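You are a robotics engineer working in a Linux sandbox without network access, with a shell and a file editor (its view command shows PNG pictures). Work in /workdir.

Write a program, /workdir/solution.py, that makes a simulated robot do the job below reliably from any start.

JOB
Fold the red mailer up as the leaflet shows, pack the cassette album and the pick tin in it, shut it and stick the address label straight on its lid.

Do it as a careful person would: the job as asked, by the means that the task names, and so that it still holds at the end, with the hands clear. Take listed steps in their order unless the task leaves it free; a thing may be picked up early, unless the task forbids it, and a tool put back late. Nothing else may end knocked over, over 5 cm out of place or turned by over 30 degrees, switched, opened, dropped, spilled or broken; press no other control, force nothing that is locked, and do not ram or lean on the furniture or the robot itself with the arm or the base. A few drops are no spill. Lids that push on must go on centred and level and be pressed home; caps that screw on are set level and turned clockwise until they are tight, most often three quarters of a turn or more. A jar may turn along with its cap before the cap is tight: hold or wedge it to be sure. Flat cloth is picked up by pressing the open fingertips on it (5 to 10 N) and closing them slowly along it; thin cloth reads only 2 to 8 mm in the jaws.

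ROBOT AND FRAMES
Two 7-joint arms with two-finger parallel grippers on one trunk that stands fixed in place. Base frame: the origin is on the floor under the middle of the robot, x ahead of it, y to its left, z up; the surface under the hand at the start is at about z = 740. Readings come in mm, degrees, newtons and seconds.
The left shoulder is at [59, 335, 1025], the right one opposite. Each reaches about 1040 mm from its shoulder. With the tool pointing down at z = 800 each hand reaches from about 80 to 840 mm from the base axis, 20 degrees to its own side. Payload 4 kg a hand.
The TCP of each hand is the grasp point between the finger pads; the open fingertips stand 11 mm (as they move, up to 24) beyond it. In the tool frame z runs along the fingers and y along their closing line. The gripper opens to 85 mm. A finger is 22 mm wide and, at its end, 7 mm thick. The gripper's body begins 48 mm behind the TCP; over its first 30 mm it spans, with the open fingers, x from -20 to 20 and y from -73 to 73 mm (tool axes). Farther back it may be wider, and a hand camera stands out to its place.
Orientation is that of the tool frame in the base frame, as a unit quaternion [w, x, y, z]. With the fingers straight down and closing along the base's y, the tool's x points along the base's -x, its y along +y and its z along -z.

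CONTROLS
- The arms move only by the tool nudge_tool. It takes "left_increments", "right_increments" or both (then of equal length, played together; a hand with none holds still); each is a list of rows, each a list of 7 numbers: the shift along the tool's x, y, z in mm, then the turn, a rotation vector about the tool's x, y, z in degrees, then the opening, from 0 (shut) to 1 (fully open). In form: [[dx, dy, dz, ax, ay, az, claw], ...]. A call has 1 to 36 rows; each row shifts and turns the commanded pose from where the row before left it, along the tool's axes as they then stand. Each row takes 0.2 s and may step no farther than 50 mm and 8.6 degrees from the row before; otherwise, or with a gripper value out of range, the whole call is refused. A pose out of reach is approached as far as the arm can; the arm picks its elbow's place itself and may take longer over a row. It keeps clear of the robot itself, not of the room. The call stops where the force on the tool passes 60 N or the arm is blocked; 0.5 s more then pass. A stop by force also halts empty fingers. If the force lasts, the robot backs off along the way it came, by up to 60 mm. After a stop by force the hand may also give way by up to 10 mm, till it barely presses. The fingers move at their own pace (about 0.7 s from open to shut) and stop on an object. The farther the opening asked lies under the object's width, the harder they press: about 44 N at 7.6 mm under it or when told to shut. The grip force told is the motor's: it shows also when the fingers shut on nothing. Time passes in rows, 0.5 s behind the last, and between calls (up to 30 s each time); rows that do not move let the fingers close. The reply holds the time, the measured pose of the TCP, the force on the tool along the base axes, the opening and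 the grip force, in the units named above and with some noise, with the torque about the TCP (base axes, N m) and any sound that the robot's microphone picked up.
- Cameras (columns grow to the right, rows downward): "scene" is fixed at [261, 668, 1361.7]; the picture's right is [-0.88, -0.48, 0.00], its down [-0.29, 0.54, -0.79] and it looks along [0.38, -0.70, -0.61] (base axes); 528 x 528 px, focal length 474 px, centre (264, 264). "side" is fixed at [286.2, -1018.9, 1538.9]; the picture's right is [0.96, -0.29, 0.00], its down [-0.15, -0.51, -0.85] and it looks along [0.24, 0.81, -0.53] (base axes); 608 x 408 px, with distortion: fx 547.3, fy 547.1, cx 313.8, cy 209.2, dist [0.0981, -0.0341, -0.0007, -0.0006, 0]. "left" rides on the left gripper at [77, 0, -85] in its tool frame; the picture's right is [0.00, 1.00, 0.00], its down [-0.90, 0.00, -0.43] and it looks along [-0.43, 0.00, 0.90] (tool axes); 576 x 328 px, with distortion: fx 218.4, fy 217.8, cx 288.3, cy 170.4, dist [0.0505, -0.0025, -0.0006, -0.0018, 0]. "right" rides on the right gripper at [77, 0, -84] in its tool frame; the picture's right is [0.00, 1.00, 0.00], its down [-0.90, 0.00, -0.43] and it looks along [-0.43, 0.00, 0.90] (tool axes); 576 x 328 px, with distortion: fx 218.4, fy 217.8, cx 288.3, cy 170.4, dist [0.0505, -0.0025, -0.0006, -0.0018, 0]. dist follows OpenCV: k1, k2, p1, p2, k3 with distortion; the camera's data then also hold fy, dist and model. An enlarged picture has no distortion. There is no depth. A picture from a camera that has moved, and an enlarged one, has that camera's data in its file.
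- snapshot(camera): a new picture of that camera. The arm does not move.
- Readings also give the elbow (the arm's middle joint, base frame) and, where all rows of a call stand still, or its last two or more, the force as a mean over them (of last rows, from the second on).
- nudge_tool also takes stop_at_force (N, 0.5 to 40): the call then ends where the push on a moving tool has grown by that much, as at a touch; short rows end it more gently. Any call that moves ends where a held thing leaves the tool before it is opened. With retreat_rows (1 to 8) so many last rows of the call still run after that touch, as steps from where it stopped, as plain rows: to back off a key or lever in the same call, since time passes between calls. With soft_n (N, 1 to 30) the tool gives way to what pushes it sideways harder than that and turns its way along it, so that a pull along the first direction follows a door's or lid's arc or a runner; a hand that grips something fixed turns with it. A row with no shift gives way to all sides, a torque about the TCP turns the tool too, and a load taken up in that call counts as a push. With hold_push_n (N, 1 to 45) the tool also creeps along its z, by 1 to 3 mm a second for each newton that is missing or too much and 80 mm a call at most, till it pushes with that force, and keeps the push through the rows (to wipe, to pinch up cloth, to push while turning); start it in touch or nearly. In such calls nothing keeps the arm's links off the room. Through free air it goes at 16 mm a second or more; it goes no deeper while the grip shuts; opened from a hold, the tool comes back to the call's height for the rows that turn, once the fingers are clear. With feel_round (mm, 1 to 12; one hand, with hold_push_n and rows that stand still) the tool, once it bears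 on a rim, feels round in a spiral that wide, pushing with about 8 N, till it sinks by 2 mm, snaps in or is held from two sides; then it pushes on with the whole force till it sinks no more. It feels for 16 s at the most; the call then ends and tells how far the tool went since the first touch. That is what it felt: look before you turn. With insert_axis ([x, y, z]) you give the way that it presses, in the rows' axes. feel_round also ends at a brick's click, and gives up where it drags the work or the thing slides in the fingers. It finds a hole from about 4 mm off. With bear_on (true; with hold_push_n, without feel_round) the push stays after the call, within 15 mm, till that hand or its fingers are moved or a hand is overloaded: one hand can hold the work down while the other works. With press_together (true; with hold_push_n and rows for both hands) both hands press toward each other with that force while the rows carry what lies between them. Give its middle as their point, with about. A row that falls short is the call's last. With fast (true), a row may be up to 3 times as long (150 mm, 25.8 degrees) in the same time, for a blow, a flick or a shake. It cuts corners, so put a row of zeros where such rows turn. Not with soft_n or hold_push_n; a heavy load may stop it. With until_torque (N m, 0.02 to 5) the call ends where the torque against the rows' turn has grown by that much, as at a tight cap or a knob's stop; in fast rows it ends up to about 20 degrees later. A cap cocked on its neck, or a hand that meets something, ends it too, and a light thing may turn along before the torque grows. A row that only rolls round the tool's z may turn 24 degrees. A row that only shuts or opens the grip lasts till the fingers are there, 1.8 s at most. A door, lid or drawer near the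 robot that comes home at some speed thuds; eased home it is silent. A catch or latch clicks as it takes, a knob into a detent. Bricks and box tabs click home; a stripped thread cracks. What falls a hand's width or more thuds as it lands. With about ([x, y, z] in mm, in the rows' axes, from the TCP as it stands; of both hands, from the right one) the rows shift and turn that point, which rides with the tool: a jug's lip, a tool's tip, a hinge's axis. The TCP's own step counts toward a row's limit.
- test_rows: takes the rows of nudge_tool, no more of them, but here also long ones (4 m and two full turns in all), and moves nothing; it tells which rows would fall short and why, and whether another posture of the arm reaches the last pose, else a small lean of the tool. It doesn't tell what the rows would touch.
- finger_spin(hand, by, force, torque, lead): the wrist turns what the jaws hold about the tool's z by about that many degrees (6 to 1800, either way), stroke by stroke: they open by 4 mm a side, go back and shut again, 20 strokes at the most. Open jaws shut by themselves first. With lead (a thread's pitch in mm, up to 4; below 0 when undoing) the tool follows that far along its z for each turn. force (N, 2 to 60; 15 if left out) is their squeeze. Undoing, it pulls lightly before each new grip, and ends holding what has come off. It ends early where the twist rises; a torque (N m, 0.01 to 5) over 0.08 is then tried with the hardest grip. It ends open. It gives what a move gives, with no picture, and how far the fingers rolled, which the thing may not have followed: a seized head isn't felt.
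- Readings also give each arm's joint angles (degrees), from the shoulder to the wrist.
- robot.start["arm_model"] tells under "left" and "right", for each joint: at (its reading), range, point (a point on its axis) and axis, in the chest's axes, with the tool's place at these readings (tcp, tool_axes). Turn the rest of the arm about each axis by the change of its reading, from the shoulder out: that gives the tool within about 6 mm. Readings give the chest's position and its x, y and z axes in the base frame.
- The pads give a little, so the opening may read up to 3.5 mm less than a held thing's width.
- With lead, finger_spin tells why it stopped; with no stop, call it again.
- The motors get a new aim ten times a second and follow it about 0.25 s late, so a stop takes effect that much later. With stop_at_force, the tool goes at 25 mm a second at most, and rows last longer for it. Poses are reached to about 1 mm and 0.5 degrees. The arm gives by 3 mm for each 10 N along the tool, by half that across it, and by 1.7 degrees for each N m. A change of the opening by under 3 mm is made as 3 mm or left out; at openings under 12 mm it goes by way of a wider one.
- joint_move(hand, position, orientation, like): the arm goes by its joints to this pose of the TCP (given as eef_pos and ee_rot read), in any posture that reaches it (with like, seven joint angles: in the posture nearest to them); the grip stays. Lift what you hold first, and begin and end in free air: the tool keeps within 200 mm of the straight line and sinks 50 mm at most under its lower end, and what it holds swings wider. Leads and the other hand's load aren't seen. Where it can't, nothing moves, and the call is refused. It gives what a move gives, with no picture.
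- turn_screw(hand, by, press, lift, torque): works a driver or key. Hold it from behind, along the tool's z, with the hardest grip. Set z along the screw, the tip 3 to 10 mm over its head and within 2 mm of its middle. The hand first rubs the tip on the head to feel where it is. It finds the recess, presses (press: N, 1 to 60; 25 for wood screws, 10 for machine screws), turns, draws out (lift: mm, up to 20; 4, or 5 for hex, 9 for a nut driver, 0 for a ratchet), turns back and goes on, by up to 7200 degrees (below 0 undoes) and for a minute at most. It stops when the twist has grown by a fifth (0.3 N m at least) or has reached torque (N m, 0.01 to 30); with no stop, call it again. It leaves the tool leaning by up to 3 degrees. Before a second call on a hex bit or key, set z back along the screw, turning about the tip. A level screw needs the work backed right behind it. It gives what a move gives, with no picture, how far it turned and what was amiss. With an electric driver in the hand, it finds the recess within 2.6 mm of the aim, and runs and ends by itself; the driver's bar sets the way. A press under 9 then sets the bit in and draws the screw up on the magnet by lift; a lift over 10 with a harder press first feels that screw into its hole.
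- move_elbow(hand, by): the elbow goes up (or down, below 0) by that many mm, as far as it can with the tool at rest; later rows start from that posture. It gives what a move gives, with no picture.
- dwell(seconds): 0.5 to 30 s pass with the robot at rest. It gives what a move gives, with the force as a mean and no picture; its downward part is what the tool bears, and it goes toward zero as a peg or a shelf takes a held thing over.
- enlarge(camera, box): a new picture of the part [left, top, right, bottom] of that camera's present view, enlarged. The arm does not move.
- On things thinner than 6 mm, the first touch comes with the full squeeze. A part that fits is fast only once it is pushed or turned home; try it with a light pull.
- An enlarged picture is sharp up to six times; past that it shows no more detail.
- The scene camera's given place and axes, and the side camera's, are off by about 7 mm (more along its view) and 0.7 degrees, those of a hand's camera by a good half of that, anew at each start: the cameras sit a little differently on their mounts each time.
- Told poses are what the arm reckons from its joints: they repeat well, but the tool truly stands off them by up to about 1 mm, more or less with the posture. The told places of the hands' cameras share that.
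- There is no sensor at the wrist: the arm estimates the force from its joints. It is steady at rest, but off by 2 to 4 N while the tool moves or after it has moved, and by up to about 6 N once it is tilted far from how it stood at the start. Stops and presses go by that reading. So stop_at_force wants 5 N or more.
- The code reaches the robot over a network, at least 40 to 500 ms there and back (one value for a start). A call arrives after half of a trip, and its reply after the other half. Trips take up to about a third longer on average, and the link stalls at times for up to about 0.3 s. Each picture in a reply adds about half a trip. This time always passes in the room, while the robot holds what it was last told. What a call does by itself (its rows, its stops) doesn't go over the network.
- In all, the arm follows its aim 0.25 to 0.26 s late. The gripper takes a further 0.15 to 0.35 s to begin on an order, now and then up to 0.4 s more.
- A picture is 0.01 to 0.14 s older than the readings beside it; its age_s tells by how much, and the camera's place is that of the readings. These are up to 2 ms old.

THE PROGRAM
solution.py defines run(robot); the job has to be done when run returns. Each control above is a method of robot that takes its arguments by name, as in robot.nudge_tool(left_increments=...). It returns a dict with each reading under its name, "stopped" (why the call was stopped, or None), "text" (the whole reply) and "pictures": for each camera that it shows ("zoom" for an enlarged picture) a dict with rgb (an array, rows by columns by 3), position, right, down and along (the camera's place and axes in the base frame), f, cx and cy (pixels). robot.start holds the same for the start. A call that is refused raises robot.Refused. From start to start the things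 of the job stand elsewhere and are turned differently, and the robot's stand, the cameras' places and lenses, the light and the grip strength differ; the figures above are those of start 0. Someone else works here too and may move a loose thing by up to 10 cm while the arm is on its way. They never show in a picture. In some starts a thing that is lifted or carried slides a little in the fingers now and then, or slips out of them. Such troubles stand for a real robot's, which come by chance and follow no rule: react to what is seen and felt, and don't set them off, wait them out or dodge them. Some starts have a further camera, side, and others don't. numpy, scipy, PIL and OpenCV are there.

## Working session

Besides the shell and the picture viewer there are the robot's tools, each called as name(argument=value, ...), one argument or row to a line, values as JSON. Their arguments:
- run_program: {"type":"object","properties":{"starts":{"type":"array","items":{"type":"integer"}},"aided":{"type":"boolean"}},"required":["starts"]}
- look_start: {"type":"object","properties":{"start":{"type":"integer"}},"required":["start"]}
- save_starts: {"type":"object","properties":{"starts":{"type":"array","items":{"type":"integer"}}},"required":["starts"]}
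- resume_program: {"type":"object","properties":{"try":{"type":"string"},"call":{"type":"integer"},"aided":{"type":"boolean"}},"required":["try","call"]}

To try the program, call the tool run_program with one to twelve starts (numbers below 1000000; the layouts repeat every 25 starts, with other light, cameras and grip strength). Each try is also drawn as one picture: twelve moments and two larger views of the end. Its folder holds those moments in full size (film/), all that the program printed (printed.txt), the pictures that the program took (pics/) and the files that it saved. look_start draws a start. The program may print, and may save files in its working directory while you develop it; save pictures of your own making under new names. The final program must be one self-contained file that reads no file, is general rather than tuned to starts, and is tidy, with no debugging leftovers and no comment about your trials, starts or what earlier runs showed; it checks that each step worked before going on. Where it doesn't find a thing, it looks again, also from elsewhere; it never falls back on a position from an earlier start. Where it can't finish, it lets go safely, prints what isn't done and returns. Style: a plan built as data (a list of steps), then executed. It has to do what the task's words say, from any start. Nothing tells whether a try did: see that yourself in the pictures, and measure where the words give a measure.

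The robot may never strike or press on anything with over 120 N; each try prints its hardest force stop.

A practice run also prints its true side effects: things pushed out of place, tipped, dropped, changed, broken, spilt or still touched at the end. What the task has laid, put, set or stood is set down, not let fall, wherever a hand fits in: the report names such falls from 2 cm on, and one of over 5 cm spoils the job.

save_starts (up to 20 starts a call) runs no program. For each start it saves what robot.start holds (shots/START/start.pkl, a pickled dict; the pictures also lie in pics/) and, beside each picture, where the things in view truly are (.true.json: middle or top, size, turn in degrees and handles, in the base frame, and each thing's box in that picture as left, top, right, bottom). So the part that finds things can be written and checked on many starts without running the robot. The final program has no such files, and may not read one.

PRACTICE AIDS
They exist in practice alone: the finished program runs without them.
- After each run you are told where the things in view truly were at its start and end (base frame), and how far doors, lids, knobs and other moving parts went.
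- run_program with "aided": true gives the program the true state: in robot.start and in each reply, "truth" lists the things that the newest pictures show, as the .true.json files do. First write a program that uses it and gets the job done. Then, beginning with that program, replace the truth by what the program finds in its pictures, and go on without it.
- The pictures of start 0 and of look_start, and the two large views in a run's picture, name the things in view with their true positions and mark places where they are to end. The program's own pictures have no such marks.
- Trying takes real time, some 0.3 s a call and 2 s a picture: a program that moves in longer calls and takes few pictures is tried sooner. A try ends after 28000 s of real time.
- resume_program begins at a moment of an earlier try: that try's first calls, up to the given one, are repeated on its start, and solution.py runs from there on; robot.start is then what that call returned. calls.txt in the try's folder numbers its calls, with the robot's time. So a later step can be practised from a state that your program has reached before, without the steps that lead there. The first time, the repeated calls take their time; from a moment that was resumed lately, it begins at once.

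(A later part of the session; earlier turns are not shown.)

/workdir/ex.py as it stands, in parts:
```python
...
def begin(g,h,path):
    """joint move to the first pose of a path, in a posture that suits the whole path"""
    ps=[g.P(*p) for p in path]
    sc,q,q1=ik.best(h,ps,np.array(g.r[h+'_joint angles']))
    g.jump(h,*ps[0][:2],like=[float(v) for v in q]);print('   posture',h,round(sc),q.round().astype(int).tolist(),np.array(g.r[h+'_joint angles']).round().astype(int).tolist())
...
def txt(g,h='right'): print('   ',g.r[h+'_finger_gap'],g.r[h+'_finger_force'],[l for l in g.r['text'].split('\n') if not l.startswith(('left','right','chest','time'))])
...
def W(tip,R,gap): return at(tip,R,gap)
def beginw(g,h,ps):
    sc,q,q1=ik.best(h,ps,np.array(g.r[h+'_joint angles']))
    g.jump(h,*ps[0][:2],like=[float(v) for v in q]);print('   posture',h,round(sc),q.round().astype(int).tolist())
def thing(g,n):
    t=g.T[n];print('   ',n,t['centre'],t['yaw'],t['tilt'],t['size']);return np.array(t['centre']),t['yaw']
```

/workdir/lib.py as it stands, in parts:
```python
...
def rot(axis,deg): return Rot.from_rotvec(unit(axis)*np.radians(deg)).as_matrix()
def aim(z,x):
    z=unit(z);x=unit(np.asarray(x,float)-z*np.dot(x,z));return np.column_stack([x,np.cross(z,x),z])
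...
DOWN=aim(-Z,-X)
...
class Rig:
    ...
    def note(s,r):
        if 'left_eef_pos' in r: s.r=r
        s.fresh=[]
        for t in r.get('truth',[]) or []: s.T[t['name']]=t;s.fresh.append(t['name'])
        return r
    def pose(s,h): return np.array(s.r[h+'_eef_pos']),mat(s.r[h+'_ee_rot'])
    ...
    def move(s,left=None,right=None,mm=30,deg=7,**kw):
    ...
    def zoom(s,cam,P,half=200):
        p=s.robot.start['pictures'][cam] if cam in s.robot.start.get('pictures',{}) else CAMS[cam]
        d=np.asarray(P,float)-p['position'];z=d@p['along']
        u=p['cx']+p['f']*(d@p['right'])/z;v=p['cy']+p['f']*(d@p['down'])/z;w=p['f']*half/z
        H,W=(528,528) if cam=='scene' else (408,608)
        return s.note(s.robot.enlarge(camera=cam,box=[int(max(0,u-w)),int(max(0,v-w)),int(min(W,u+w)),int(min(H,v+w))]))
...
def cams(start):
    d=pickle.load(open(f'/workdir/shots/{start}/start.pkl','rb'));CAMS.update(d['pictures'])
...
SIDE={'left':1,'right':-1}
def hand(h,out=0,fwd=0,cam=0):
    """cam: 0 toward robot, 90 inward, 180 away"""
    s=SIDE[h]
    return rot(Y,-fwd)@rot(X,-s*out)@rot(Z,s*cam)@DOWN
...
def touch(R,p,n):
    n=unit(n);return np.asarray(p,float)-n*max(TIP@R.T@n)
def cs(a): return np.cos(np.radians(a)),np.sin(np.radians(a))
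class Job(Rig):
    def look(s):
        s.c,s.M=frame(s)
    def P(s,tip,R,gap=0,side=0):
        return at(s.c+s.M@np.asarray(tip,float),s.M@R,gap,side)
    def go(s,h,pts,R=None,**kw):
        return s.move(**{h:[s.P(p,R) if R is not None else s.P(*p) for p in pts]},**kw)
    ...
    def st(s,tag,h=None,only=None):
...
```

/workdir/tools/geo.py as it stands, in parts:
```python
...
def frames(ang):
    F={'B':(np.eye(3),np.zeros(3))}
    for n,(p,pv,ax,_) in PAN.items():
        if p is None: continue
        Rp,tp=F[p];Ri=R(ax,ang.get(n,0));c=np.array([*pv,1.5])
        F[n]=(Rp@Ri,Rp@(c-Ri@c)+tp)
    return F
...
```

resume_program(
  try="runs/037_start22",
  call=138,
  aided=true,
)

```text
start 22: the program ran to its end; ended at 490 s after 22 calls; force stops 0; side effects: none; picture: runs/038_start22/film.png
truly, at the start (base frame, mm): red mailer middle [633.0, 1.0, 741.0], turned -85.0 degrees; cassette album middle [741.0, 218.0, 774.0], turned -69.0 degrees; red mailer inside top [637.0, 2.0, 743.0], turned -85.0 degrees; pick tin middle [746.0, 333.0, 750.0], turned -102.0 degrees; address label middle [728.0, -198.0, 816.0], turned -106.0 degrees; red mailer left inner wall middle [619.0, 172.0, 741.0], turned to 0.0 degrees (shut 90.0, open 0.0); red mailer left front ear middle [546.0, 103.0, 741.0], turned to -0.0 degrees (shut 90.0, open 0.0); red mailer left wall top middle [621.0, 144.0, 741.0], turned to 0.0 degrees (shut 90.0, open 0.0); red mailer left outer wall middle [624.0, 115.0, 741.0], turned to -0.0 degrees (shut 90.0, open 0.0); red mailer left back ear middle [702.0, 116.0, 741.0], turned to 0.0 degrees (shut 90.0, open 0.0); red mailer right front ear middle [565.0, -113.0, 741.0], turned to -0.0 degrees (shut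 90.0, open 0.0); red mailer front wall middle [555.0, -5.0, 741.0], turned to 0.0 degrees (shut 90.0, open 0.0); red mailer right wall top middle [646.0, -141.0, 741.0], turned to 0.0 degrees (shut 90.0, open 0.0); red mailer right outer wall middle [643.0, -112.0, 741.0], turned to -0.0 degrees (shut 90.0, open 0.0); red mailer right inner wall middle [648.0, -169.0, 741.0], turned to 0.0 degrees (shut 90.0, open 0.0); red mailer left lid wing middle [783.0, 110.0, 741.0], turned to 0.0 degrees (shut 90.0, open 0.0)
truly, at the end (base frame, mm): red mailer middle [565.0, 0.0, 741.0], turned -90.0 degrees; cassette album middle [713.0, 175.0, 748.0], turned -100.0 degrees; red mailer inside top [569.0, 0.0, 743.0], turned -90.0 degrees; pick tin middle [746.0, 333.0, 750.0], turned -102.0 degrees; address label middle [728.0, -198.0, 816.0], turned -106.0 degrees; red mailer left lid wing middle [655.0, 95.0, 836.0], turned to 4.9 degrees (shut 90.0, open 0.0); red mailer left wall top middle [565.0, 85.0, 792.0], turned to 93.0 degrees (shut 90.0, open 0.0); red mailer left back ear middle [598.0, 85.0, 768.0], turned to 89.4 degrees (shut 90.0, open 0.0); red mailer left outer wall middle [565.0, 88.0, 767.0], turned to 89.4 degrees (shut 90.0, open 0.0); red mailer left inner wall middle [565.0, 81.0, 767.0], turned to 86.2 degrees (shut 90.0, open 0.0); red mailer left front ear middle [533.0, 85.0, 768.0], turned to 89.4 degrees (shut 90.0, open 0.0); red mailer lid middle [655.0, 0.0, 835.0], turned to -30.9 degrees (shut 90.0, open 0.0); red mailer tuck flap middle [699.0, -1.0, 894.0], turned to -0.0 degrees (shut 90.0, open 0.0); red mailer back wall middle [622.0, 0.0, 767.0], turned to 84.5 degrees (shut 90.0, open 0.0); red mailer right lid wing middle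 [656.0, -96.0, 836.0], turned to 0.4 degrees (shut 90.0, open 0.0); red mailer right wall top middle [565.0, -86.0, 792.0], turned to 91.0 degrees (shut 90.0, open 0.0)
truly, parts that move: red mailer left inner wall turns from 90 (shut) to 0 (open) degrees: 0 at the start, 0 to 101.5 on the way, 86.2 at the end; red mailer left front ear turns from 90 (shut) to 0 (open) degrees: -0 at the start, -0.2 to 161.2 on the way, 89.4 at the end; red mailer left wall top turns from 90 (shut) to 0 (open) degrees: 0 at the start, 0 to 95.3 on the way, 93 at the end; red mailer left outer wall turns from 90 (shut) to 0 (open) degrees: -0 at the start, -0.1 to 90.8 on the way, 89.4 at the end; red mailer left back ear turns from 90 (shut) to 0 (open) degrees: 0 at the start, 0 to 157.3 on the way, 89.4 at the end; red mailer right front ear turns from 90 (shut) to 0 (open) degrees: -0 at the start, -0 to 89.9 on the way, 89.4 at the end; red mailer front wall turns from 90 (shut) to 0 (open) degrees: 0 at the start, 0 to 85 on the way, 85 at the end; red mailer right wall top turns from 90 (shut) to 0 (open) degrees: 0 at the start, 0 to 92.5 on the way, 91 at the end
435 moved box[564, 0, 741] 0 0 | BW=86 FW=85 LLW=5 LWT=93 RBE=90 RFE=90 RIW=88 ROW=90 RWT=92 | r[ -9.5 -85.9  24. ] F[-4.2 -1.5 10.5] e2  
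442 lid box[567, 0, 741] -1 0 | BW=84 FW=85 L=-56 LBE=89 LLW=5 RBE=90 RFE=90 RIW=88 ROW=90 RWT=92 | l[117.9  33.7  86.4] F[-0.2  0.   3.5] e2  
447 lid box[566, 0, 741] -1 0 | BW=84 FW=85 L=-56 LBE=89 LLW=5 RBE=90 RFE=90 RIW=88 ROW=90 RWT=92 |  
450 lid box[566, 0, 741] 0 0 | BW=84 FW=85 L=-31 LIW=86 LWT=93 RBE=90 RFE=90 RIW=88 ROW=90 RWT=92 |  
454 free box[565, 0, 741] 0 0 | FW=85 L=-31 LBE=89 LFE=89 LIW=86 LLW=5 LOW=89 LWT=93 RWT=91 |  
    cassette album [741.0, 218.0, 774.0] -69.0 0 [109.0, 17.0, 69.0]
   posture left 15 [23, 71, 72, 32, 115, -97, -104]
    17.2 17.9 []
    cassette album [713.0, 175.0, 775.0] -100.0 61 [109.0, 17.0, 69.0]
    cassette album [714.0, 175.0, 764.0] -100.0 62 [109.0, 17.0, 69.0]
481 down box[565, 0, 741] 0 0 | BW=84 L=-31 LBE=89 LFE=89 LIW=86 LLW=5 LOW=89 LWT=93 RWT=91 | l[138.4 176.4  30.3] F[-0.3  1.4  2.8] e1  
    cassette album [713.0, 175.0, 762.0] -100.0 65 [109.0, 17.0, 69.0]
    cassette album [709.0, 175.0, 762.0] -101.0 65 [109.0, 17.0, 69.0]
    cassette album [710.0, 176.0, 755.0] -100.0 79 [109.0, 17.0, 69.0]
    cassette album [713.0, 175.0, 748.0] -100.0 90 [109.0, 17.0, 69.0]
488 laid box[565, 0, 741] 0 0 | BW=84 FW=85 L=-31 LBE=89 LFE=89 LIW=86 LLW=5 LOW=89 LWT=93 | l[104.2 182.7  18.1] F[ 0.  -0.7 -0.2] e0  
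    cassette album [713.0, 175.0, 748.0] -100.0 90 [109.0, 17.0, 69.0]
```

```bash
cd /workdir; tail -1 runs/038_start22/calls.txt
cat >> ex.py <<'E'
def pack(g,name,w,zin,zg=3):
    h='left';c,yaw=thing(g,name)
    yaw=(yaw+180)%180   # long axis toward +y
    R0=rot(Z,yaw-180)@DOWN; R1=g.M@rot(Z,-90)@DOWN
    p=W([*c[:2],740+zg],R0,w)[0]
    q=g.P([0,0,zin+zg],rot(Z,-90)@DOWN,w)[0]
    hi=lambda p,z:np.array([*p[:2],z])
    beginw(g,h,[(hi(p,900),R0),(p,R0),(hi(q,840),R1),(q,R1)])
    g.move(left=[(hi(p,900),R0,85)]*2+[(p+[0,0,30],R0,85)]);g.move(left=[(p,R0,85)],mm=8)
    g.move(left=[(p,R0,a) for a in(w+6,w,w-4,w-8,w-8,w-8)]);txt(g,h)
    via=g.P([0,150,80],rot(Z,-90)@DOWN,w)[0]
    g.move(left=[(p+[0,0,10],R0),(hi(p,via[2]),R0),(via,R1),(hi(q,via[2]),R1)],mm=15);thing(g,name);g.st('over',h)
    g.move(left=[(q+[0,0,10],R1)],mm=8);g.move(left=[(q,R1)],mm=3);thing(g,name);g.st('in',h)
    g.move(left=[(q,R1,w+a) for a in(0,5,5,5)]+[(q+[0,0,50],R1),(q+[-10,0,130],R1)],mm=12);thing(g,name);g.st('out',h)
E
cat > solution.py <<'E'
import sys;sys.path[:0]=['/workdir','/workdir/tools']
from ex import *
def run(robot):
    g=Job(robot);cams(22);g.note(robot.snapshot(camera='scene'));g.look()
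    pack(g,'cassette album',69,3)
    g.note(robot.snapshot(camera='scene'))
    pack(g,'pick tin',53,20)
    g.go('left',[([-20,250,200],hand('left',0,0,90),40)])
    g.zoom('scene',g.c+[0,0,40],170);g.zoom('side',g.c+[0,0,40],170)
E

```

```text
160 489.6 s snapshot
```

resume_program(
  try="runs/038_start22",
  call=160,
  aided=true,
)

```text
start 22: the program ran to its end; ended at 554 s after 22 calls; force stops 0; side effects: none; picture: runs/039_start22/film.png
truly, at the start (base frame, mm): red mailer middle [633.0, 1.0, 741.0], turned -85.0 degrees; cassette album middle [741.0, 218.0, 774.0], turned -69.0 degrees; red mailer inside top [637.0, 2.0, 743.0], turned -85.0 degrees; pick tin middle [746.0, 333.0, 750.0], turned -102.0 degrees; address label middle [728.0, -198.0, 816.0], turned -106.0 degrees; red mailer left inner wall middle [619.0, 172.0, 741.0], turned to 0.0 degrees (shut 90.0, open 0.0); red mailer left front ear middle [546.0, 103.0, 741.0], turned to -0.0 degrees (shut 90.0, open 0.0); red mailer left wall top middle [621.0, 144.0, 741.0], turned to 0.0 degrees (shut 90.0, open 0.0); red mailer left outer wall middle [624.0, 115.0, 741.0], turned to -0.0 degrees (shut 90.0, open 0.0); red mailer left back ear middle [702.0, 116.0, 741.0], turned to 0.0 degrees (shut 90.0, open 0.0); red mailer right front ear middle [565.0, -113.0, 741.0], turned to -0.0 degrees (shut 90.0, open 0.0); red mailer front wall middle [555.0, -5.0, 741.0], turned to 0.0 degrees (shut 90.0, open 0.0); red mailer right wall top middle [646.0, -141.0, 741.0], turned to 0.0 degrees (shut 90.0, open 0.0); red mailer right outer wall middle [643.0, -112.0, 741.0], turned to -0.0 degrees (shut 90.0, open 0.0); red mailer right inner wall middle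 [648.0, -169.0, 741.0], turned to 0.0 degrees (shut 90.0, open 0.0); red mailer left lid wing middle [783.0, 110.0, 741.0], turned to 0.0 degrees (shut 90.0, open 0.0)
truly, at the end (base frame, mm): red mailer middle [568.0, -16.0, 741.0], turned -92.0 degrees; cassette album middle [567.0, -2.0, 751.0], turned -90.0 degrees; red mailer inside top [572.0, -16.0, 743.0], turned -92.0 degrees; pick tin middle [656.0, 211.0, 750.0], turned -90.0 degrees; address label middle [728.0, -198.0, 816.0], turned -106.0 degrees; red mailer left lid wing middle [660.0, 77.0, 836.0], turned to 5.5 degrees (shut 90.0, open 0.0); red mailer left wall top middle [571.0, 70.0, 792.0], turned to 93.0 degrees (shut 90.0, open 0.0); red mailer left front ear middle [538.0, 70.0, 768.0], turned to 89.4 degrees (shut 90.0, open 0.0); red mailer left outer wall middle [571.0, 73.0, 767.0], turned to 89.4 degrees (shut 90.0, open 0.0); red mailer left inner wall middle [570.0, 66.0, 767.0], turned to 86.2 degrees (shut 90.0, open 0.0); red mailer left back ear middle [604.0, 68.0, 768.0], turned to 89.4 degrees (shut 90.0, open 0.0); red mailer right lid wing middle [656.0, -114.0, 835.0], turned to 0.4 degrees (shut 90.0, open 0.0); red mailer right wall top middle [566.0, -101.0, 792.0], turned to 91.0 degrees (shut 90.0, open 0.0); red mailer right front ear middle [533.0, -100.0, 768.0], turned to 89.4 degrees (shut 90.0, open 0.0); red mailer right outer wall middle [566.0, -104.0, 767.0], turned to 89.4 degrees (shut 90.0, open 0.0); red mailer lid middle [658.0, -18.0, 834.0], turned to -31.2 degrees (shut 90.0, open 0.0)
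truly, parts that move: red mailer left inner wall turns from 90 (shut) to 0 (open) degrees: 0 at the start, 0 to 86.2 on the way, 86.2 at the end; red mailer left front ear turns from 90 (shut) to 0 (open) degrees: -0 at the start, -0 to 89.4 on the way, 89.4 at the end; red mailer left wall top turns from 90 (shut) to 0 (open) degrees: 0 at the start, 0 to 93 on the way, 93 at the end; red mailer left outer wall turns from 90 (shut) to 0 (open) degrees: -0 at the start, -0 to 89.4 on the way, 89.4 at the end; red mailer left back ear turns from 90 (shut) to 0 (open) degrees: 0 at the start, 0 to 89.4 on the way, 89.4 at the end; red mailer right front ear turns from 90 (shut) to 0 (open) degrees: -0 at the start, -0 to 89.5 on the way, 89.4 at the end; red mailer front wall turns from 90 (shut) to 0 (open) degrees: 0 at the start, 0 to 85 on the way, 85 at the end; red mailer right wall top turns from 90 (shut) to 0 (open) degrees: 0 at the start, 0 to 92.5 on the way, 91 at the end
    cassette album [713.0, 175.0, 748.0] -100.0 90 [109.0, 17.0, 69.0]
   posture left 27 [12, 59, -4, 38, 3, 84, -95]
    68.9 25.3 []
    cassette album [565.0, -1.0, 824.0] -90.0 90 [109.0, 17.0, 69.0]
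512 over box[560, -15, 741] -1 0 | BW=84 FW=85 L=-30 LBE=89 LFE=89 LIW=86 LLW=6 LOW=89 LWT=93 RIW=88 RWT=91 | l[-0.1 -0.6 79.1] F[-0.6  0.2  1.2] e1  
    cassette album [566.0, -2.0, 759.0] -90.0 91 [109.0, 17.0, 69.0]
516 in box[561, -16, 743] -1 2 | BW=84 FW=85 LBE=89 LFE=89 LIW=86 LOW=89 LWT=93 RBE=89 RIW=88 ROW=89 RWT=91 | l[ 1.8 -1.2 13.4] F[-2.5  2.1 12.9] e8  
    cassette album [567.0, -2.0, 751.0] -90.0 90 [109.0, 17.0, 69.0]
520 out box[568, -16, 741] -2 0 | BW=84 FW=85 L=-31 LBE=89 LFE=89 LIW=86 LLW=6 LOW=89 LWT=93 RWT=91 | l[ -9.7  -0.5 137.2] F[-0.8 -0.6  1.3] e1  
    pick tin [746.0, 333.0, 750.0] -102.0 0 [83.0, 53.0, 20.0]
   posture left 27 [2, 62, 10, 30, -9, 88, -75]
    52.7 25.0 []
    pick tin [656.0, 211.0, 750.0] -90.0 0 [83.0, 53.0, 20.0]
540 over box[568, -16, 741] -2 0 | BW=84 FW=85 L=-31 LBE=89 LFE=89 LIW=86 LLW=6 LOW=89 LWT=93 RIW=88 RWT=91 | l[-0.1  0.2 78.7] F[0.6 1.4 2.8] e0  
    pick tin [656.0, 211.0, 750.0] -90.0 0 [83.0, 53.0, 20.0]
544 in box[568, -16, 741] -2 0 | BW=84 FW=85 LBE=89 LFE=89 LIW=86 LOW=89 LWT=93 RFE=89 RIW=88 ROW=89 RWT=91 | l[-0.1  0.  22.2] F[-0.2  1.7  1.6] e1  
    pick tin [656.0, 211.0, 750.0] -90.0 0 [83.0, 53.0, 20.0]
548 out box[568, -16, 741] -2 0 | BW=84 FW=85 L=-31 LBE=89 LFE=89 LIW=86 LLW=6 LOW=89 LWT=93 RWT=91 | l[-10.1   0.2 155. ] F[-0.3  0.  -0.4] e1
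```

```bash
cd /workdir; tail -3 runs/039_start22/calls.txt
cat >> ex.py <<'E'
def lidpose(a,p,R=np.eye(3),bw=85,name='L',**k):
    Q,t=geo.frames(dict(BW=bw,L=a,**k))[name];return Q@np.asarray(p,float)+t,Q@R
def tophold(g,h,a0=-15,v=0,a1=0):
    s=SIDE[h]
    Rl=aim(-X,s*Y)   # in the flat blank: pointing along -u, camera outward
    P=lambda a,u,gap:(*lidpose(a,[u,v,1.5],Rl),gap)
    R=hand(h,0,0,-90)
    p=lidpose(a0,[195,v,1.5])[0]
    path=[([p[0]+10,v+s*100,250],R,85),([p[0]+10,v,230],R,85),(p+[10,0,12],R,85),P(a1,195,70),P(a1,195,0)]
    begin(g,h,path)
    g.go(h,path[1:4],mm=15);g.go(h,[P(a1,195,a) for a in(55,40,25,12,0,0,0)]);g.st('tophold',h);txt(g,h)
def wing(g,h,top=165,hold=5):
    s=SIDE[h];n=h[0].upper()+'LW'
    R=hand(h,55,15)
    def w(a):
        Q,t=geo.frames({'BW':85,'L':0,n:a})[n]
        return (touch(R,Q@[165,s*107,0]+t,Q[:,2]),R,0)
    path=[([90,s*200,160],R,0)]+[w(a) for a in np.linspace(-30,top,16)]
    begin(g,h,path)
    g.go(h,path[:1]*3+path[1:],mm=10);g.note(g.robot.snapshot(camera=h));g.st('wing',h)
    g.note(g.robot.dwell(seconds=hold))
    g.go(h,[w(a) for a in range(140,49,-20)]+[([10,s*200,160],R)]);g.note(g.robot.snapshot(camera=h));g.st('off',h)
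def topoff(g,h):
    p,R=g.pose(h);s=SIDE[h]
    g.move(**{h:[(p,R,a) for a in(10,25,40)]+[(p+[0,0,90],R,40),(p+[-30,s*220,90],R,40)]})
E
cat > solution.py <<'E'
import sys;sys.path[:0]=['/workdir','/workdir/tools']
from ex import *
def run(robot):
    g=Job(robot);cams(22);g.note(robot.snapshot(camera='scene'));g.look()
    pack(g,'pick tin',53,20)
    g.go('left',[([-20,250,200],hand('left',0,0,90),40)]);g.note(robot.snapshot(camera='scene'));g.look()
    tophold(g,'right');wing(g,'left');topoff(g,'right')
    g.note(robot.snapshot(camera='scene'));g.look()
    tophold(g,'left',0);wing(g,'right');topoff(g,'left')
    g.zoom('scene',g.c+[0,0,80],170);g.zoom('side',g.c+[0,0,80],170);g.st('end')
E

```

```text
180 553.4 s nudge_tool
181 553.7 s enlarge
182 554.2 s enlarge
```

resume_program(
  try="runs/039_start22",
  call=180,
  aided=true,
)

```text
start 22: the program crashed; ended at 561 s after 2 calls; force stops 0; side effects: pick tin was let fall 3 cm into its place; picture: runs/040_start22/film.png
truly, at the start (base frame, mm): red mailer middle [633.0, 1.0, 741.0], turned -85.0 degrees; cassette album middle [741.0, 218.0, 774.0], turned -69.0 degrees; red mailer inside top [637.0, 2.0, 743.0], turned -85.0 degrees; pick tin middle [746.0, 333.0, 750.0], turned -102.0 degrees; address label middle [728.0, -198.0, 816.0], turned -106.0 degrees; red mailer left inner wall middle [619.0, 172.0, 741.0], turned to 0.0 degrees (shut 90.0, open 0.0); red mailer left front ear middle [546.0, 103.0, 741.0], turned to -0.0 degrees (shut 90.0, open 0.0); red mailer left wall top middle [621.0, 144.0, 741.0], turned to 0.0 degrees (shut 90.0, open 0.0); red mailer left outer wall middle [624.0, 115.0, 741.0], turned to -0.0 degrees (shut 90.0, open 0.0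); red mailer left back ear middle [702.0, 116.0, 741.0], turned to 0.0 degrees (shut 90.0, open 0.0); red mailer right front ear middle [565.0, -113.0, 741.0], turned to -0.0 degrees (shut 90.0, open 0.0); red mailer front wall middle [555.0, -5.0, 741.0], turned to 0.0 degrees (shut 90.0, open 0.0); red mailer right wall top middle [646.0, -141.0, 741.0], turned to 0.0 degrees (shut 90.0, open 0.0); red mailer right outer wall middle [643.0, -112.0, 741.0], turned to -0.0 degrees (shut 90.0, open 0.0); red mailer right inner wall middle [648.0, -169.0, 741.0], turned to 0.0 degrees (shut 90.0, open 0.0); red mailer left lid wing middle [783.0, 110.0, 741.0], turned to 0.0 degrees (shut 90.0, open 0.0)
truly, at the end (base frame, mm): red mailer middle [568.0, -15.0, 741.0], turned -91.0 degrees; cassette album middle [567.0, 1.0, 751.0], turned -90.0 degrees; red mailer inside top [572.0, -15.0, 743.0], turned -91.0 degrees; pick tin middle [519.0, -149.0, 750.0], turned -99.0 degrees; address label middle [728.0, -198.0, 816.0], turned -106.0 degrees; red mailer right wall top middle [566.0, -100.0, 792.0], turned to 91.0 degrees (shut 90.0, open 0.0); red mailer front wall middle [511.0, -13.0, 767.0], turned to 85.0 degrees (shut 90.0, open 0.0); red mailer lid middle [658.0, -17.0, 834.0], turned to -31.0 degrees (shut 90.0, open 0.0); red mailer left wall top middle [570.0, 71.0, 792.0], turned to 93.0 degrees (shut 90.0, open 0.0); red mailer tuck flap middle [702.0, -18.0, 894.0], turned to -0.0 degrees (shut 90.0, open 0.0); red mailer right front ear middle [533.0, -99.0, 768.0], turned to 89.4 degrees (shut 90.0, open 0.0); red mailer right lid wing middle [656.0, -112.0, 835.0], turned to 0.4 degrees (shut 90.0, open 0.0); red mailer right inner wall middle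 [566.0, -96.0, 767.0], turned to 88.2 degrees (shut 90.0, open 0.0); red mailer right outer wall middle [566.0, -103.0, 767.0], turned to 89.4 degrees (shut 90.0, open 0.0); red mailer left front ear middle [537.0, 71.0, 768.0], turned to 89.4 degrees (shut 90.0, open 0.0); red mailer left lid wing middle [659.0, 79.0, 836.0], turned to 5.4 degrees (shut 90.0, open 0.0)
truly, parts that move: red mailer left inner wall turns from 90 (shut) to 0 (open) degrees: 0 at the start, 0 to 86.2 on the way, 86.2 at the end; red mailer left front ear turns from 90 (shut) to 0 (open) degrees: -0 at the start, -0 to 89.4 on the way, 89.4 at the end; red mailer left wall top turns from 90 (shut) to 0 (open) degrees: 0 at the start, 0 to 93 on the way, 93 at the end; red mailer left outer wall turns from 90 (shut) to 0 (open) degrees: -0 at the start, -0 to 89.4 on the way, 89.4 at the end; red mailer left back ear turns from 90 (shut) to 0 (open) degrees: 0 at the start, 0 to 89.4 on the way, 89.4 at the end; red mailer right front ear turns from 90 (shut) to 0 (open) degrees: -0 at the start, -0 to 90.1 on the way, 89.4 at the end; red mailer front wall turns from 90 (shut) to 0 (open) degrees: 0 at the start, 0 to 85 on the way, 85 at the end; red mailer right wall top turns from 90 (shut) to 0 (open) degrees: 0 at the start, 0 to 91 on the way, 91 at the end
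    pick tin [519.0, -149.0, 750.0] -99.0 0 [83.0, 53.0, 20.0]
Traceback (most recent call last):
  File "solution.py", line 5, in run
    pack(g,'pick tin',53,20)
    ~~~~^^^^^^^^^^^^^^^^^^^^
  File "/workdir/ex.py", line 153, in pack
    beginw(g,h,[(hi(p,900),R0),(p,R0),(hi(q,840),R1),(q,R1)])
    ~~~~~~^^^^^^^^^^^^^^^^^^^^^^^^^^^^^^^^^^^^^^^^^^^^^^^^^^^
  File "/workdir/ex.py", line 143, in beginw
    g.jump(h,*ps[0][:2],like=[float(v) for v in q]);print('   posture',h,round(sc),q.round().astype(int).tolist())
    ~~~~~~^^^^^^^^^^^^^^^^^^^^^^^^^^^^^^^^^^^^^^^^^
  File "/workdir/lib.py", line 44, in jump
    s.note(s.robot.joint_move(hand=h,position=[float(v) for v in p],orientation=quat(R),**kw))
           ~~~~~~~~~~~~~~~~~~^^^^^^^^^^^^^^^^^^^^^^^^^^^^^^^^^^^^^^^^^^^^^^^^^^^^^^^^^^^^^^^^
Refused: it found no way there; nothing moved
```

View /workdir/runs/040_start22/film.png

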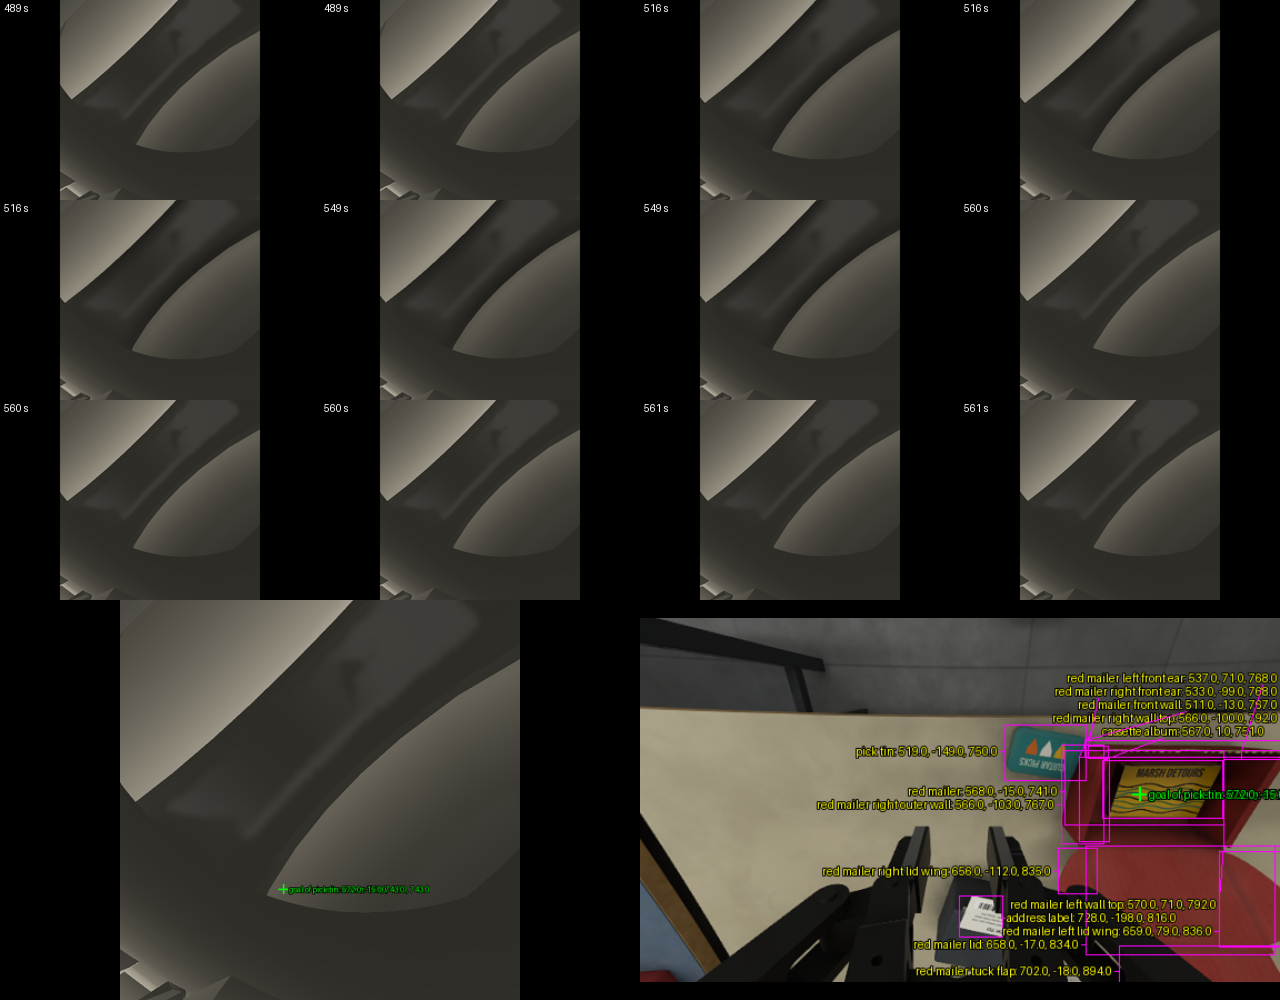

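```bash
cd /workdir; tail -24 runs/039_start22/calls.txt | tr '\n' ';'; echo; tail -24 runs/040_start22/calls.txt | tr '\n' ';'; ls runs/040_start22/film runs/039_start22/film
```

```text
159 489.2 s nudge_tool;160 489.6 s snapshot;161 490.0 s snapshot;162 498.3 s joint_move;163 501.1 s nudge_tool;164 502.7 s nudge_tool;165 505.5 s nudge_tool;166 511.8 s nudge_tool;167 514.2 s nudge_tool;168 515.8 s nudge_tool;169 520.3 s nudge_tool;170 520.6 s snapshot;171 524.7 s joint_move;172 527.1 s nudge_tool;173 528.9 s nudge_tool;174 531.9 s nudge_tool;175 536.6 s nudge_tool;176 540.4 s nudge_tool;177 542.5 s nudge_tool;178 544.1 s nudge_tool;179 548.3 s nudge_tool;180 553.4 s nudge_tool;181 553.7 s enlarge;182 554.2 s enlarge;
158 487.6 s nudge_tool;159 489.2 s nudge_tool;160 489.6 s snapshot;161 490.0 s snapshot;162 498.9 s joint_move;163 501.8 s nudge_tool;164 503.4 s nudge_tool;165 505.9 s nudge_tool;166 512.1 s nudge_tool;167 514.5 s nudge_tool;168 516.1 s nudge_tool;169 521.1 s nudge_tool;170 521.4 s snapshot;171 525.5 s joint_move;172 528.0 s nudge_tool;173 529.6 s nudge_tool;174 532.4 s nudge_tool;175 540.0 s nudge_tool;176 543.2 s nudge_tool;177 548.8 s nudge_tool;178 550.4 s nudge_tool;179 555.0 s nudge_tool;180 559.8 s nudge_tool;181 560.1 s snapshot;runs/039_start22/film:
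00_426s.png
01_450s.png
02_450s.png
03_474s.png
04_490s.png
05_490s.png
06_490s.png
07_520s.png
08_521s.png
09_548s.png
10_548s.png
11_554s.png

runs/040_start22/film:
00_489s.png
01_489s.png
02_516s.png
03_516s.png
04_516s.png
05_549s.png
06_549s.png
07_560s.png
08_560s.png
09_560s.png
10_561s.png
11_561s.png
```

resume_program(
  try="runs/039_start22",
  call=169,
  aided=true,
)

```text
start 22: the program ran to its end; ended at 637 s after 34 calls; force stops 0; side effects: none; picture: runs/041_start22/film.png
truly, at the start (base frame, mm): red mailer middle [633.0, 1.0, 741.0], turned -85.0 degrees; cassette album middle [741.0, 218.0, 774.0], turned -69.0 degrees; red mailer inside top [637.0, 2.0, 743.0], turned -85.0 degrees; pick tin middle [746.0, 333.0, 750.0], turned -102.0 degrees; address label middle [728.0, -198.0, 816.0], turned -106.0 degrees; red mailer left inner wall middle [619.0, 172.0, 741.0], turned to 0.0 degrees (shut 90.0, open 0.0); red mailer left front ear middle [546.0, 103.0, 741.0], turned to -0.0 degrees (shut 90.0, open 0.0); red mailer left wall top middle [621.0, 144.0, 741.0], turned to 0.0 degrees (shut 90.0, open 0.0); red mailer left outer wall middle [624.0, 115.0, 741.0], turned to -0.0 degrees (shut 90.0, open 0.0); red mailer left back ear middle [702.0, 116.0, 741.0], turned to 0.0 degrees (shut 90.0, open 0.0); red mailer right front ear middle [565.0, -113.0, 741.0], turned to -0.0 degrees (shut 90.0, open 0.0); red mailer front wall middle [555.0, -5.0, 741.0], turned to 0.0 degrees (shut 90.0, open 0.0); red mailer right wall top middle [646.0, -141.0, 741.0], turned to 0.0 degrees (shut 90.0, open 0.0); red mailer right outer wall middle [643.0, -112.0, 741.0], turned to -0.0 degrees (shut 90.0, open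 0.0); red mailer right inner wall middle [648.0, -169.0, 741.0], turned to 0.0 degrees (shut 90.0, open 0.0); red mailer left lid wing middle [783.0, 110.0, 741.0], turned to 0.0 degrees (shut 90.0, open 0.0)
truly, at the end (base frame, mm): red mailer middle [567.0, -19.0, 741.0], turned -93.0 degrees; cassette album middle [567.0, -3.0, 751.0], turned -92.0 degrees; red mailer inside top [571.0, -20.0, 743.0], turned -93.0 degrees; pick tin middle [567.0, -19.0, 770.0], turned -93.0 degrees; address label middle [728.0, -198.0, 816.0], turned -106.0 degrees; red mailer tuck flap middle [702.0, -26.0, 894.0], turned to -0.2 degrees (shut 90.0, open 0.0); red mailer lid middle [657.0, -23.0, 834.0], turned to -31.3 degrees (shut 90.0, open 0.0); red mailer left lid wing middle [661.0, 72.0, 836.0], turned to 3.7 degrees (shut 90.0, open 0.0); red mailer right lid wing middle [654.0, -119.0, 835.0], turned to -0.0 degrees (shut 90.0, open 0.0); red mailer right wall top middle [563.0, -105.0, 792.0], turned to 91.0 degrees (shut 90.0, open 0.0); red mailer back wall middle [624.0, -22.0, 767.0], turned to 84.5 degrees (shut 90.0, open 0.0); red mailer left wall top middle [571.0, 66.0, 792.0], turned to 93.0 degrees (shut 90.0, open 0.0); red mailer right outer wall middle [563.0, -108.0, 767.0], turned to 89.4 degrees (shut 90.0, open 0.0); red mailer right back ear middle [596.0, -106.0, 768.0], turned to 89.4 degrees (shut 90.0, open 0.0); red mailer right inner wall middle [564.0, -101.0, 767.0], turned to 88.2 degrees (shut 90.0, open 0.0); red mailer right front ear middle [531.0, -103.0, 768.0], turned to 89.4 degrees (shut 90.0, open 0.0)
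truly, parts that move: red mailer left inner wall turns from 90 (shut) to 0 (open) degrees: 0 at the start, 0 to 86.2 on the way, 86.2 at the end; red mailer left front ear turns from 90 (shut) to 0 (open) degrees: -0 at the start, -0 to 89.4 on the way, 89.4 at the end; red mailer left wall top turns from 90 (shut) to 0 (open) degrees: 0 at the start, 0 to 93 on the way, 93 at the end; red mailer left outer wall turns from 90 (shut) to 0 (open) degrees: -0 at the start, -0 to 89.4 on the way, 89.4 at the end; red mailer left back ear turns from 90 (shut) to 0 (open) degrees: 0 at the start, 0 to 89.4 on the way, 89.4 at the end; red mailer right front ear turns from 90 (shut) to 0 (open) degrees: -0 at the start, -0 to 89.4 on the way, 89.4 at the end; red mailer front wall turns from 90 (shut) to 0 (open) degrees: 0 at the start, 0 to 85 on the way, 85 at the end; red mailer right wall top turns from 90 (shut) to 0 (open) degrees: 0 at the start, 0 to 91 on the way, 91 at the end
    pick tin [746.0, 333.0, 750.0] -102.0 0 [83.0, 53.0, 20.0]
   posture left 27 [2, 62, 10, 30, -9, 88, -75]
    52.7 25.4 []
    pick tin [567.0, -17.0, 826.0] -91.0 0 [83.0, 53.0, 20.0]
540 over box[568, -17, 741] -1 0 | BW=84 FW=85 L=-31 LIW=86 LOW=89 LWT=93 RBE=89 RFE=89 RIW=88 ROW=89 RWT=91 | l[-0.8 -0.2 79.3] F[1.1 1.2 1.9] e1  
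    pick tin [568.0, -17.0, 770.0] -91.0 0 [83.0, 53.0, 20.0]
544 in box[568, -17, 741] -1 0 | BW=84 FW=85 LFE=89 LIW=86 LOW=89 LWT=93 RBE=89 RFE=89 RIW=88 ROW=89 RWT=91 | l[-0.1  0.2 23.1] F[0.  1.8 1.5] e0  
    pick tin [568.0, -17.0, 770.0] -91.0 0 [83.0, 53.0, 20.0]
548 out box[568, -17, 741] -1 0 | BW=84 FW=85 L=-31 LIW=86 LLW=5 LWT=93 RFE=89 RIW=88 RWT=91 | l[ -9.7  -0.3 154.5] F[ 0.2 -0.8  0.7] e1  
   posture right 5 [33, 56, 56, 36, 136, -100, 85] [33, 55, 54, 36, 138, -100, 85]
571 tophold box[568, -17, 741] -1 0 | BW=84 L=-31 LBE=89 LIW=86 LLW=5 LWT=93 RBE=89 RIW=88 RWT=91 | r[ 67.    0.7 142.3] F[ 0.8  0.  -0.8] e1  
    0.0 21.5 []
   posture left 28 [-2, 52, 20, 79, -73, 82, -121] [-3, 52, 18, 79, -72, 81, -121]
584 wing box[567, -19, 741] -3 0 | BW=84 FW=85 L=-31 LBE=89 LFE=89 LIW=86 LLW=4 LOW=89 LWT=93 | l[ 44.7  51.2 113.1] F[-0.2  2.7 -0.5] e1  
594 off box[567, -19, 741] -3 0 | BW=84 L=-31 LBE=89 LIW=86 LLW=4 LOW=89 LWT=93 RBE=89 RWT=91 | l[ 11.2 199.4 159.7] F[1.7 1.7 1.9] e1  
   posture left 9 [34, 53, 41, 36, -32, 97, -98] [34, 53, 40, 37, -31, 97, -99]
612 tophold box[567, -19, 741] -3 0 | BW=84 L=-31 LBE=89 LIW=86 LLW=4 LWT=93 RBE=89 RIW=88 RWT=91 | l[ 66.5   0.3 141.3] F[0.4 0.3 0.1] e1  
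    0.0 20.4 []
   posture right 29 [-13, 49, 7, 84, 114, -74, 60] [-13, 49, 7, 84, 114, -74, 59]
623 wing box[567, -19, 741] -3 0 | BW=84 FW=85 L=-31 LLW=4 RBE=89 RFE=89 RIW=88 ROW=89 RWT=91 | r[ 45.6 -50.3 113.2] F[-1.9 -1.6  2.2] e2  
632 off box[567, -19, 741] -3 0 | BW=84 L=-31 LBE=89 LIW=86 LLW=4 LWT=93 RBE=89 RIW=88 RWT=91 | r[  10.3 -199.2  159.7] F[ 0.  -1.3  1.9] e1  
636 end box[567, -19, 741] -3 0 | BW=84 L=-31 LLW=4 LWT=93 RBE=89 RFE=89 RIW=88 ROW=89 RWT=91 |  ['left hand out of reach, approached as far as the arm can: row 5 (row 5: joint 4 at its end (1 is at the shoulder); short by 12.0 mm and 0.0 degrees)']
```

```bash
cd /workdir; sed -n 170,184p runs/041_start22/calls.txt | tr '\n' ';'
cat >> ex.py <<'E'
LU=58.5  # lid plane when upright
def lidhold(g,h):
    s=SIDE[h];R=hand(h,68,0,90)
    path=[([85,s*200,190],R,85),([85,s*150,135],R,85),([85,s*56,100],R,85),([LU+15,s*56,100],R,40),([LU,s*56,100],R,12)]
    begin(g,h,path+[([10,s*120,110],R,45)])
    g.go(h,path[:1]*3+path[1:3],mm=15);g.go(h,path[3:]+[([LU,s*56,100],R,0)]*4,mm=5);g.st('lidhold',h);txt(g,h)
def wingpath(h,gap=44):
    s=SIDE[h];R=hand(h,68,0,90);out=[]
    for a in np.linspace(-25,130,14):
        c,n=cs(a);r=30
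        p=np.array([LU-r*n+1.5*c,s*(77+r*c+1.5*n),103])
        off=np.interp(a,[60,100],[9,0])   # contact passes from the finger's back to its pad edge
        out.append((p+[off+gap/2,s*4*n,0],R,gap))
    return out,R
def wing2(g,h,hold=3,start=True):
    s=SIDE[h];path,R=wingpath(h)
    pre=[(path[0][0]+[0,s*90,80],R,44),(path[0][0]+[0,s*40,16],R,44)]
    if start: begin(g,h,pre+path);g.go(h,pre[:1]*3)
    g.go(h,pre[1:]+path,mm=8);g.note(g.robot.snapshot(camera=h));g.st('wing',h)
    g.go(h,[([LU+4-a/2,s*48,100],R,a) for a in(32,24,16,8)]+[([LU-1.5,s*48,100],R,0)]*3,mm=5);g.note(g.robot.snapshot(camera=h));g.st('flat',h);txt(g,h)
def lidoff(g,h,gap=44):
    s=SIDE[h];R=hand(h,68,0,90)
    g.go(h,[([LU+4-a/2,s*48,100],R,a) for a in(12,24,36,gap)]+[([LU+4-gap/2,s*140,135],R,gap)],mm=8)
def flap(g,h,top=165,hold=5):
    s=SIDE[h];R=hand(h,35,15)
    def w(a):
        Q,t=geo.frames({'BW':90,'TF':a})['TF']
        return (touch(R,Q@[209+33,s*10,0]+t+[LU-54,0,0],Q[:,2]),R,0)
    path=[([110,s*140,200],R,0)]+[w(a) for a in np.linspace(-30,top,16)]
    g.go(h,[([20,s*170,170],R,0)]+path[:2]);g.go(h,path[2:],mm=10);g.note(g.robot.snapshot(camera=h));g.st('flap',h)
    g.note(g.robot.dwell(seconds=hold))
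    g.go(h,[w(a) for a in range(140,49,-20)]+[([0,s*150,220],R)]);g.note(g.robot.snapshot(camera=h));g.st('off',h)
E
cat > solution.py <<'E'
import sys;sys.path[:0]=['/workdir','/workdir/tools']
from ex import *
def run(robot):
    g=Job(robot);cams(22);g.note(robot.snapshot(camera='scene'));g.look()
    lidhold(g,'right');wing2(g,'left')
    R=hand('right',68,0,90)
    g.go('right',[([LU,-56,100],R,a) for a in(10,20,30)]+[([LU,-150,135],R,44)],mm=15)
    wing2(g,'right',start=False);g.note(robot.dwell(seconds=3));lidoff(g,'right');g.note(robot.snapshot(camera='right'));g.st('off')
    flap(g,'right')
    lidoff(g,'left');g.go('left',[([0,200,200],hand('left',50,0,90))])
    g.zoom('side',g.c+[0,0,80],170);g.st('end');g.note(robot.snapshot(camera='left'));g.st('end')
E

```

```text
170 521.4 s snapshot;171 525.6 s joint_move;172 528.1 s nudge_tool;173 529.7 s nudge_tool;174 532.7 s nudge_tool;175 540.4 s nudge_tool;176 542.4 s nudge_tool;177 544.0 s nudge_tool;178 548.0 s nudge_tool;179 552.6 s nudge_tool;180 552.9 s snapshot;181 564.3 s joint_move;182 568.3 s nudge_tool;183 571.2 s nudge_tool;184 577.0 s joint_move;
```

resume_program(
  try="runs/041_start22",
  call=179,
  aided=true,
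)

```text
start 22: the program ran to its end; ended at 642 s after 28 calls; force stops 0; side effects: none; picture: runs/042_start22/film.png
truly, at the start (base frame, mm): red mailer middle [633.0, 1.0, 741.0], turned -85.0 degrees; cassette album middle [741.0, 218.0, 774.0], turned -69.0 degrees; red mailer inside top [637.0, 2.0, 743.0], turned -85.0 degrees; pick tin middle [746.0, 333.0, 750.0], turned -102.0 degrees; address label middle [728.0, -198.0, 816.0], turned -106.0 degrees; red mailer left inner wall middle [619.0, 172.0, 741.0], turned to 0.0 degrees (shut 90.0, open 0.0); red mailer left front ear middle [546.0, 103.0, 741.0], turned to -0.0 degrees (shut 90.0, open 0.0); red mailer left wall top middle [621.0, 144.0, 741.0], turned to 0.0 degrees (shut 90.0, open 0.0); red mailer left outer wall middle [624.0, 115.0, 741.0], turned to -0.0 degrees (shut 90.0, open 0.0); red mailer left back ear middle [702.0, 116.0, 741.0], turned to 0.0 degrees (shut 90.0, open 0.0); red mailer right front ear middle [565.0, -113.0, 741.0], turned to -0.0 degrees (shut 90.0, open 0.0); red mailer front wall middle [555.0, -5.0, 741.0], turned to 0.0 degrees (shut 90.0, open 0.0); red mailer right wall top middle [646.0, -141.0, 741.0], turned to 0.0 degrees (shut 90.0, open 0.0); red mailer right outer wall middle [643.0, -112.0, 741.0], turned to -0.0 degrees (shut 90.0, open 0.0); red mailer right inner wall middle [648.0, -169.0, 741.0], turned to 0.0 degrees (shut 90.0, open 0.0); red mailer left lid wing middle [783.0, 110.0, 741.0], turned to 0.0 degrees (shut 90.0, open 0.0)
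truly, at the end (base frame, mm): red mailer middle [493.0, 17.0, 741.0], turned -65.0 degrees; cassette album middle [477.0, 23.0, 751.0], turned -60.0 degrees; red mailer inside top [497.0, 19.0, 743.0], turned -65.0 degrees; pick tin middle [486.0, 9.0, 770.0], turned -62.0 degrees; address label middle [728.0, -198.0, 816.0], turned -106.0 degrees; red mailer left lid wing middle [516.0, 134.0, 845.0], turned to 6.7 degrees (shut 90.0, open 0.0); red mailer tuck flap middle [577.0, 56.0, 914.0], turned to -0.0 degrees (shut 90.0, open 0.0); red mailer lid middle [559.0, 48.0, 843.0], turned to -9.8 degrees (shut 90.0, open 0.0); red mailer right lid wing middle [600.0, -38.0, 844.0], turned to -0.4 degrees (shut 90.0, open 0.0); red mailer right wall top middle [529.0, -60.0, 792.0], turned to 91.0 degrees (shut 90.0, open 0.0); red mailer left back ear middle [486.0, 108.0, 768.0], turned to 89.4 degrees (shut 90.0, open 0.0); red mailer left wall top middle [456.0, 94.0, 792.0], turned to 92.9 degrees (shut 90.0, open 0.0); red mailer left outer wall middle [455.0, 97.0, 767.0], turned to 89.4 degrees (shut 90.0, open 0.0); red mailer right outer wall middle [531.0, -63.0, 767.0], turned to 89.4 degrees (shut 90.0, open 0.0); red mailer right front ear middle [500.0, -74.0, 768.0], turned to 89.4 degrees (shut 90.0, open 0.0); red mailer left inner wall middle [458.0, 91.0, 767.0], turned to 86.3 degrees (shut 90.0, open 0.0)
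truly, parts that move: red mailer left inner wall turns from 90 (shut) to 0 (open) degrees: 0 at the start, 0 to 86.3 on the way, 86.3 at the end; red mailer left front ear turns from 90 (shut) to 0 (open) degrees: -0 at the start, -0 to 89.4 on the way, 89.4 at the end; red mailer left wall top turns from 90 (shut) to 0 (open) degrees: 0 at the start, 0 to 93 on the way, 92.9 at the end; red mailer left outer wall turns from 90 (shut) to 0 (open) degrees: -0 at the start, -0 to 89.4 on the way, 89.4 at the end; red mailer left back ear turns from 90 (shut) to 0 (open) degrees: 0 at the start, 0 to 89.4 on the way, 89.4 at the end; red mailer right front ear turns from 90 (shut) to 0 (open) degrees: -0 at the start, -0 to 89.4 on the way, 89.4 at the end; red mailer front wall turns from 90 (shut) to 0 (open) degrees: 0 at the start, 0 to 85 on the way, 85 at the end; red mailer right wall top turns from 90 (shut) to 0 (open) degrees: 0 at the start, 0 to 91 on the way, 91 at the end
   posture right 29 [-44, 81, -76, 66, 7, 67, 91] [-44, 81, -75, 66, 5, 67, 92]
565 lidhold box[560, -10, 742] -4 0 | BW=84 L=-5 LLW=5 LWT=93 RBE=89 RFE=89 RIW=88 ROW=89 RWT=91 | r[ 56.9 -54.4 104.1] F[-3.9 -1.6 10.1] e5  
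    7.1 12.4 []
   posture left 25 [-18, 63, -11, 60, 125, -85, -57] [-17, 63, -8, 60, 122, -86, -56]
587 wing box[549, -35, 742] 14 0 | BW=84 L=4 LIW=86 LLW=15 LWT=93 RFE=89 RIW=88 RLW=14 ROW=89 RWT=91 | l[ 56.6  62.4 103.1] F[ 3.4  4.5 -0.7] e1  
590 flat box[551, -32, 741] 13 0 | BW=84 L=4 LIW=86 LLW=12 LWT=93 RFE=89 RIW=88 RLW=13 ROW=89 RWT=91 | l[56.9 48.2 99.9] F[ 2.6  3.5 -0.5] e0  
    0.0 20.4 []
601 wing box[496, 15, 742] 16 0 | BW=84 L=-4 LBE=89 LIW=86 LLW=7 LWT=93 RIW=88 RLW=2 ROW=89 RWT=91 | r[ 56.2 -61.6 102.4] F[-3.2 -4.   3.3] e1  
604 flat box[491, 23, 741] 19 0 | BW=84 L=-4 LBE=89 LLW=7 LWT=93 RBE=89 RIW=88 RLW=2 ROW=89 RWT=91 | r[ 56.8 -48.1  99.1] F[-2.3 -1.1  3.3] e1  
    0.0 21.6 []
613 off box[491, 23, 741] 19 0 | BW=84 L=-5 LBE=89 LLW=7 LWT=93 RBE=89 RIW=88 RLW=2 ROW=89 RWT=91 |  
624 flap box[492, 17, 742] 25 0 | BW=84 L=-19 LBE=89 LLW=7 LWT=93 RBE=89 RIW=88 RLW=-2 ROW=89 RWT=91 | r[ 37.4 -11.4 127.3] F[-0.3 -1.7  2.1] e2  
634 off box[493, 17, 741] 25 0 | BW=84 L=-10 LBE=89 LIW=86 LLW=7 LWT=93 RIW=88 ROW=89 RWT=91 | r[  -0.2 -151.5  220. ] F[-0.6 -0.2  1. ] e2  
641 end box[493, 17, 741] 25 0 | L=-10 LBE=89 LIW=86 LLW=7 LOW=89 LWT=93 RFE=89 ROW=89 RWT=91 |  
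641 end box[493, 17, 741] 25 0 | L=-10 LBE=89 LIW=86 LLW=7 LOW=89 LWT=93 RFE=89 ROW=89 RWT=91 |
```

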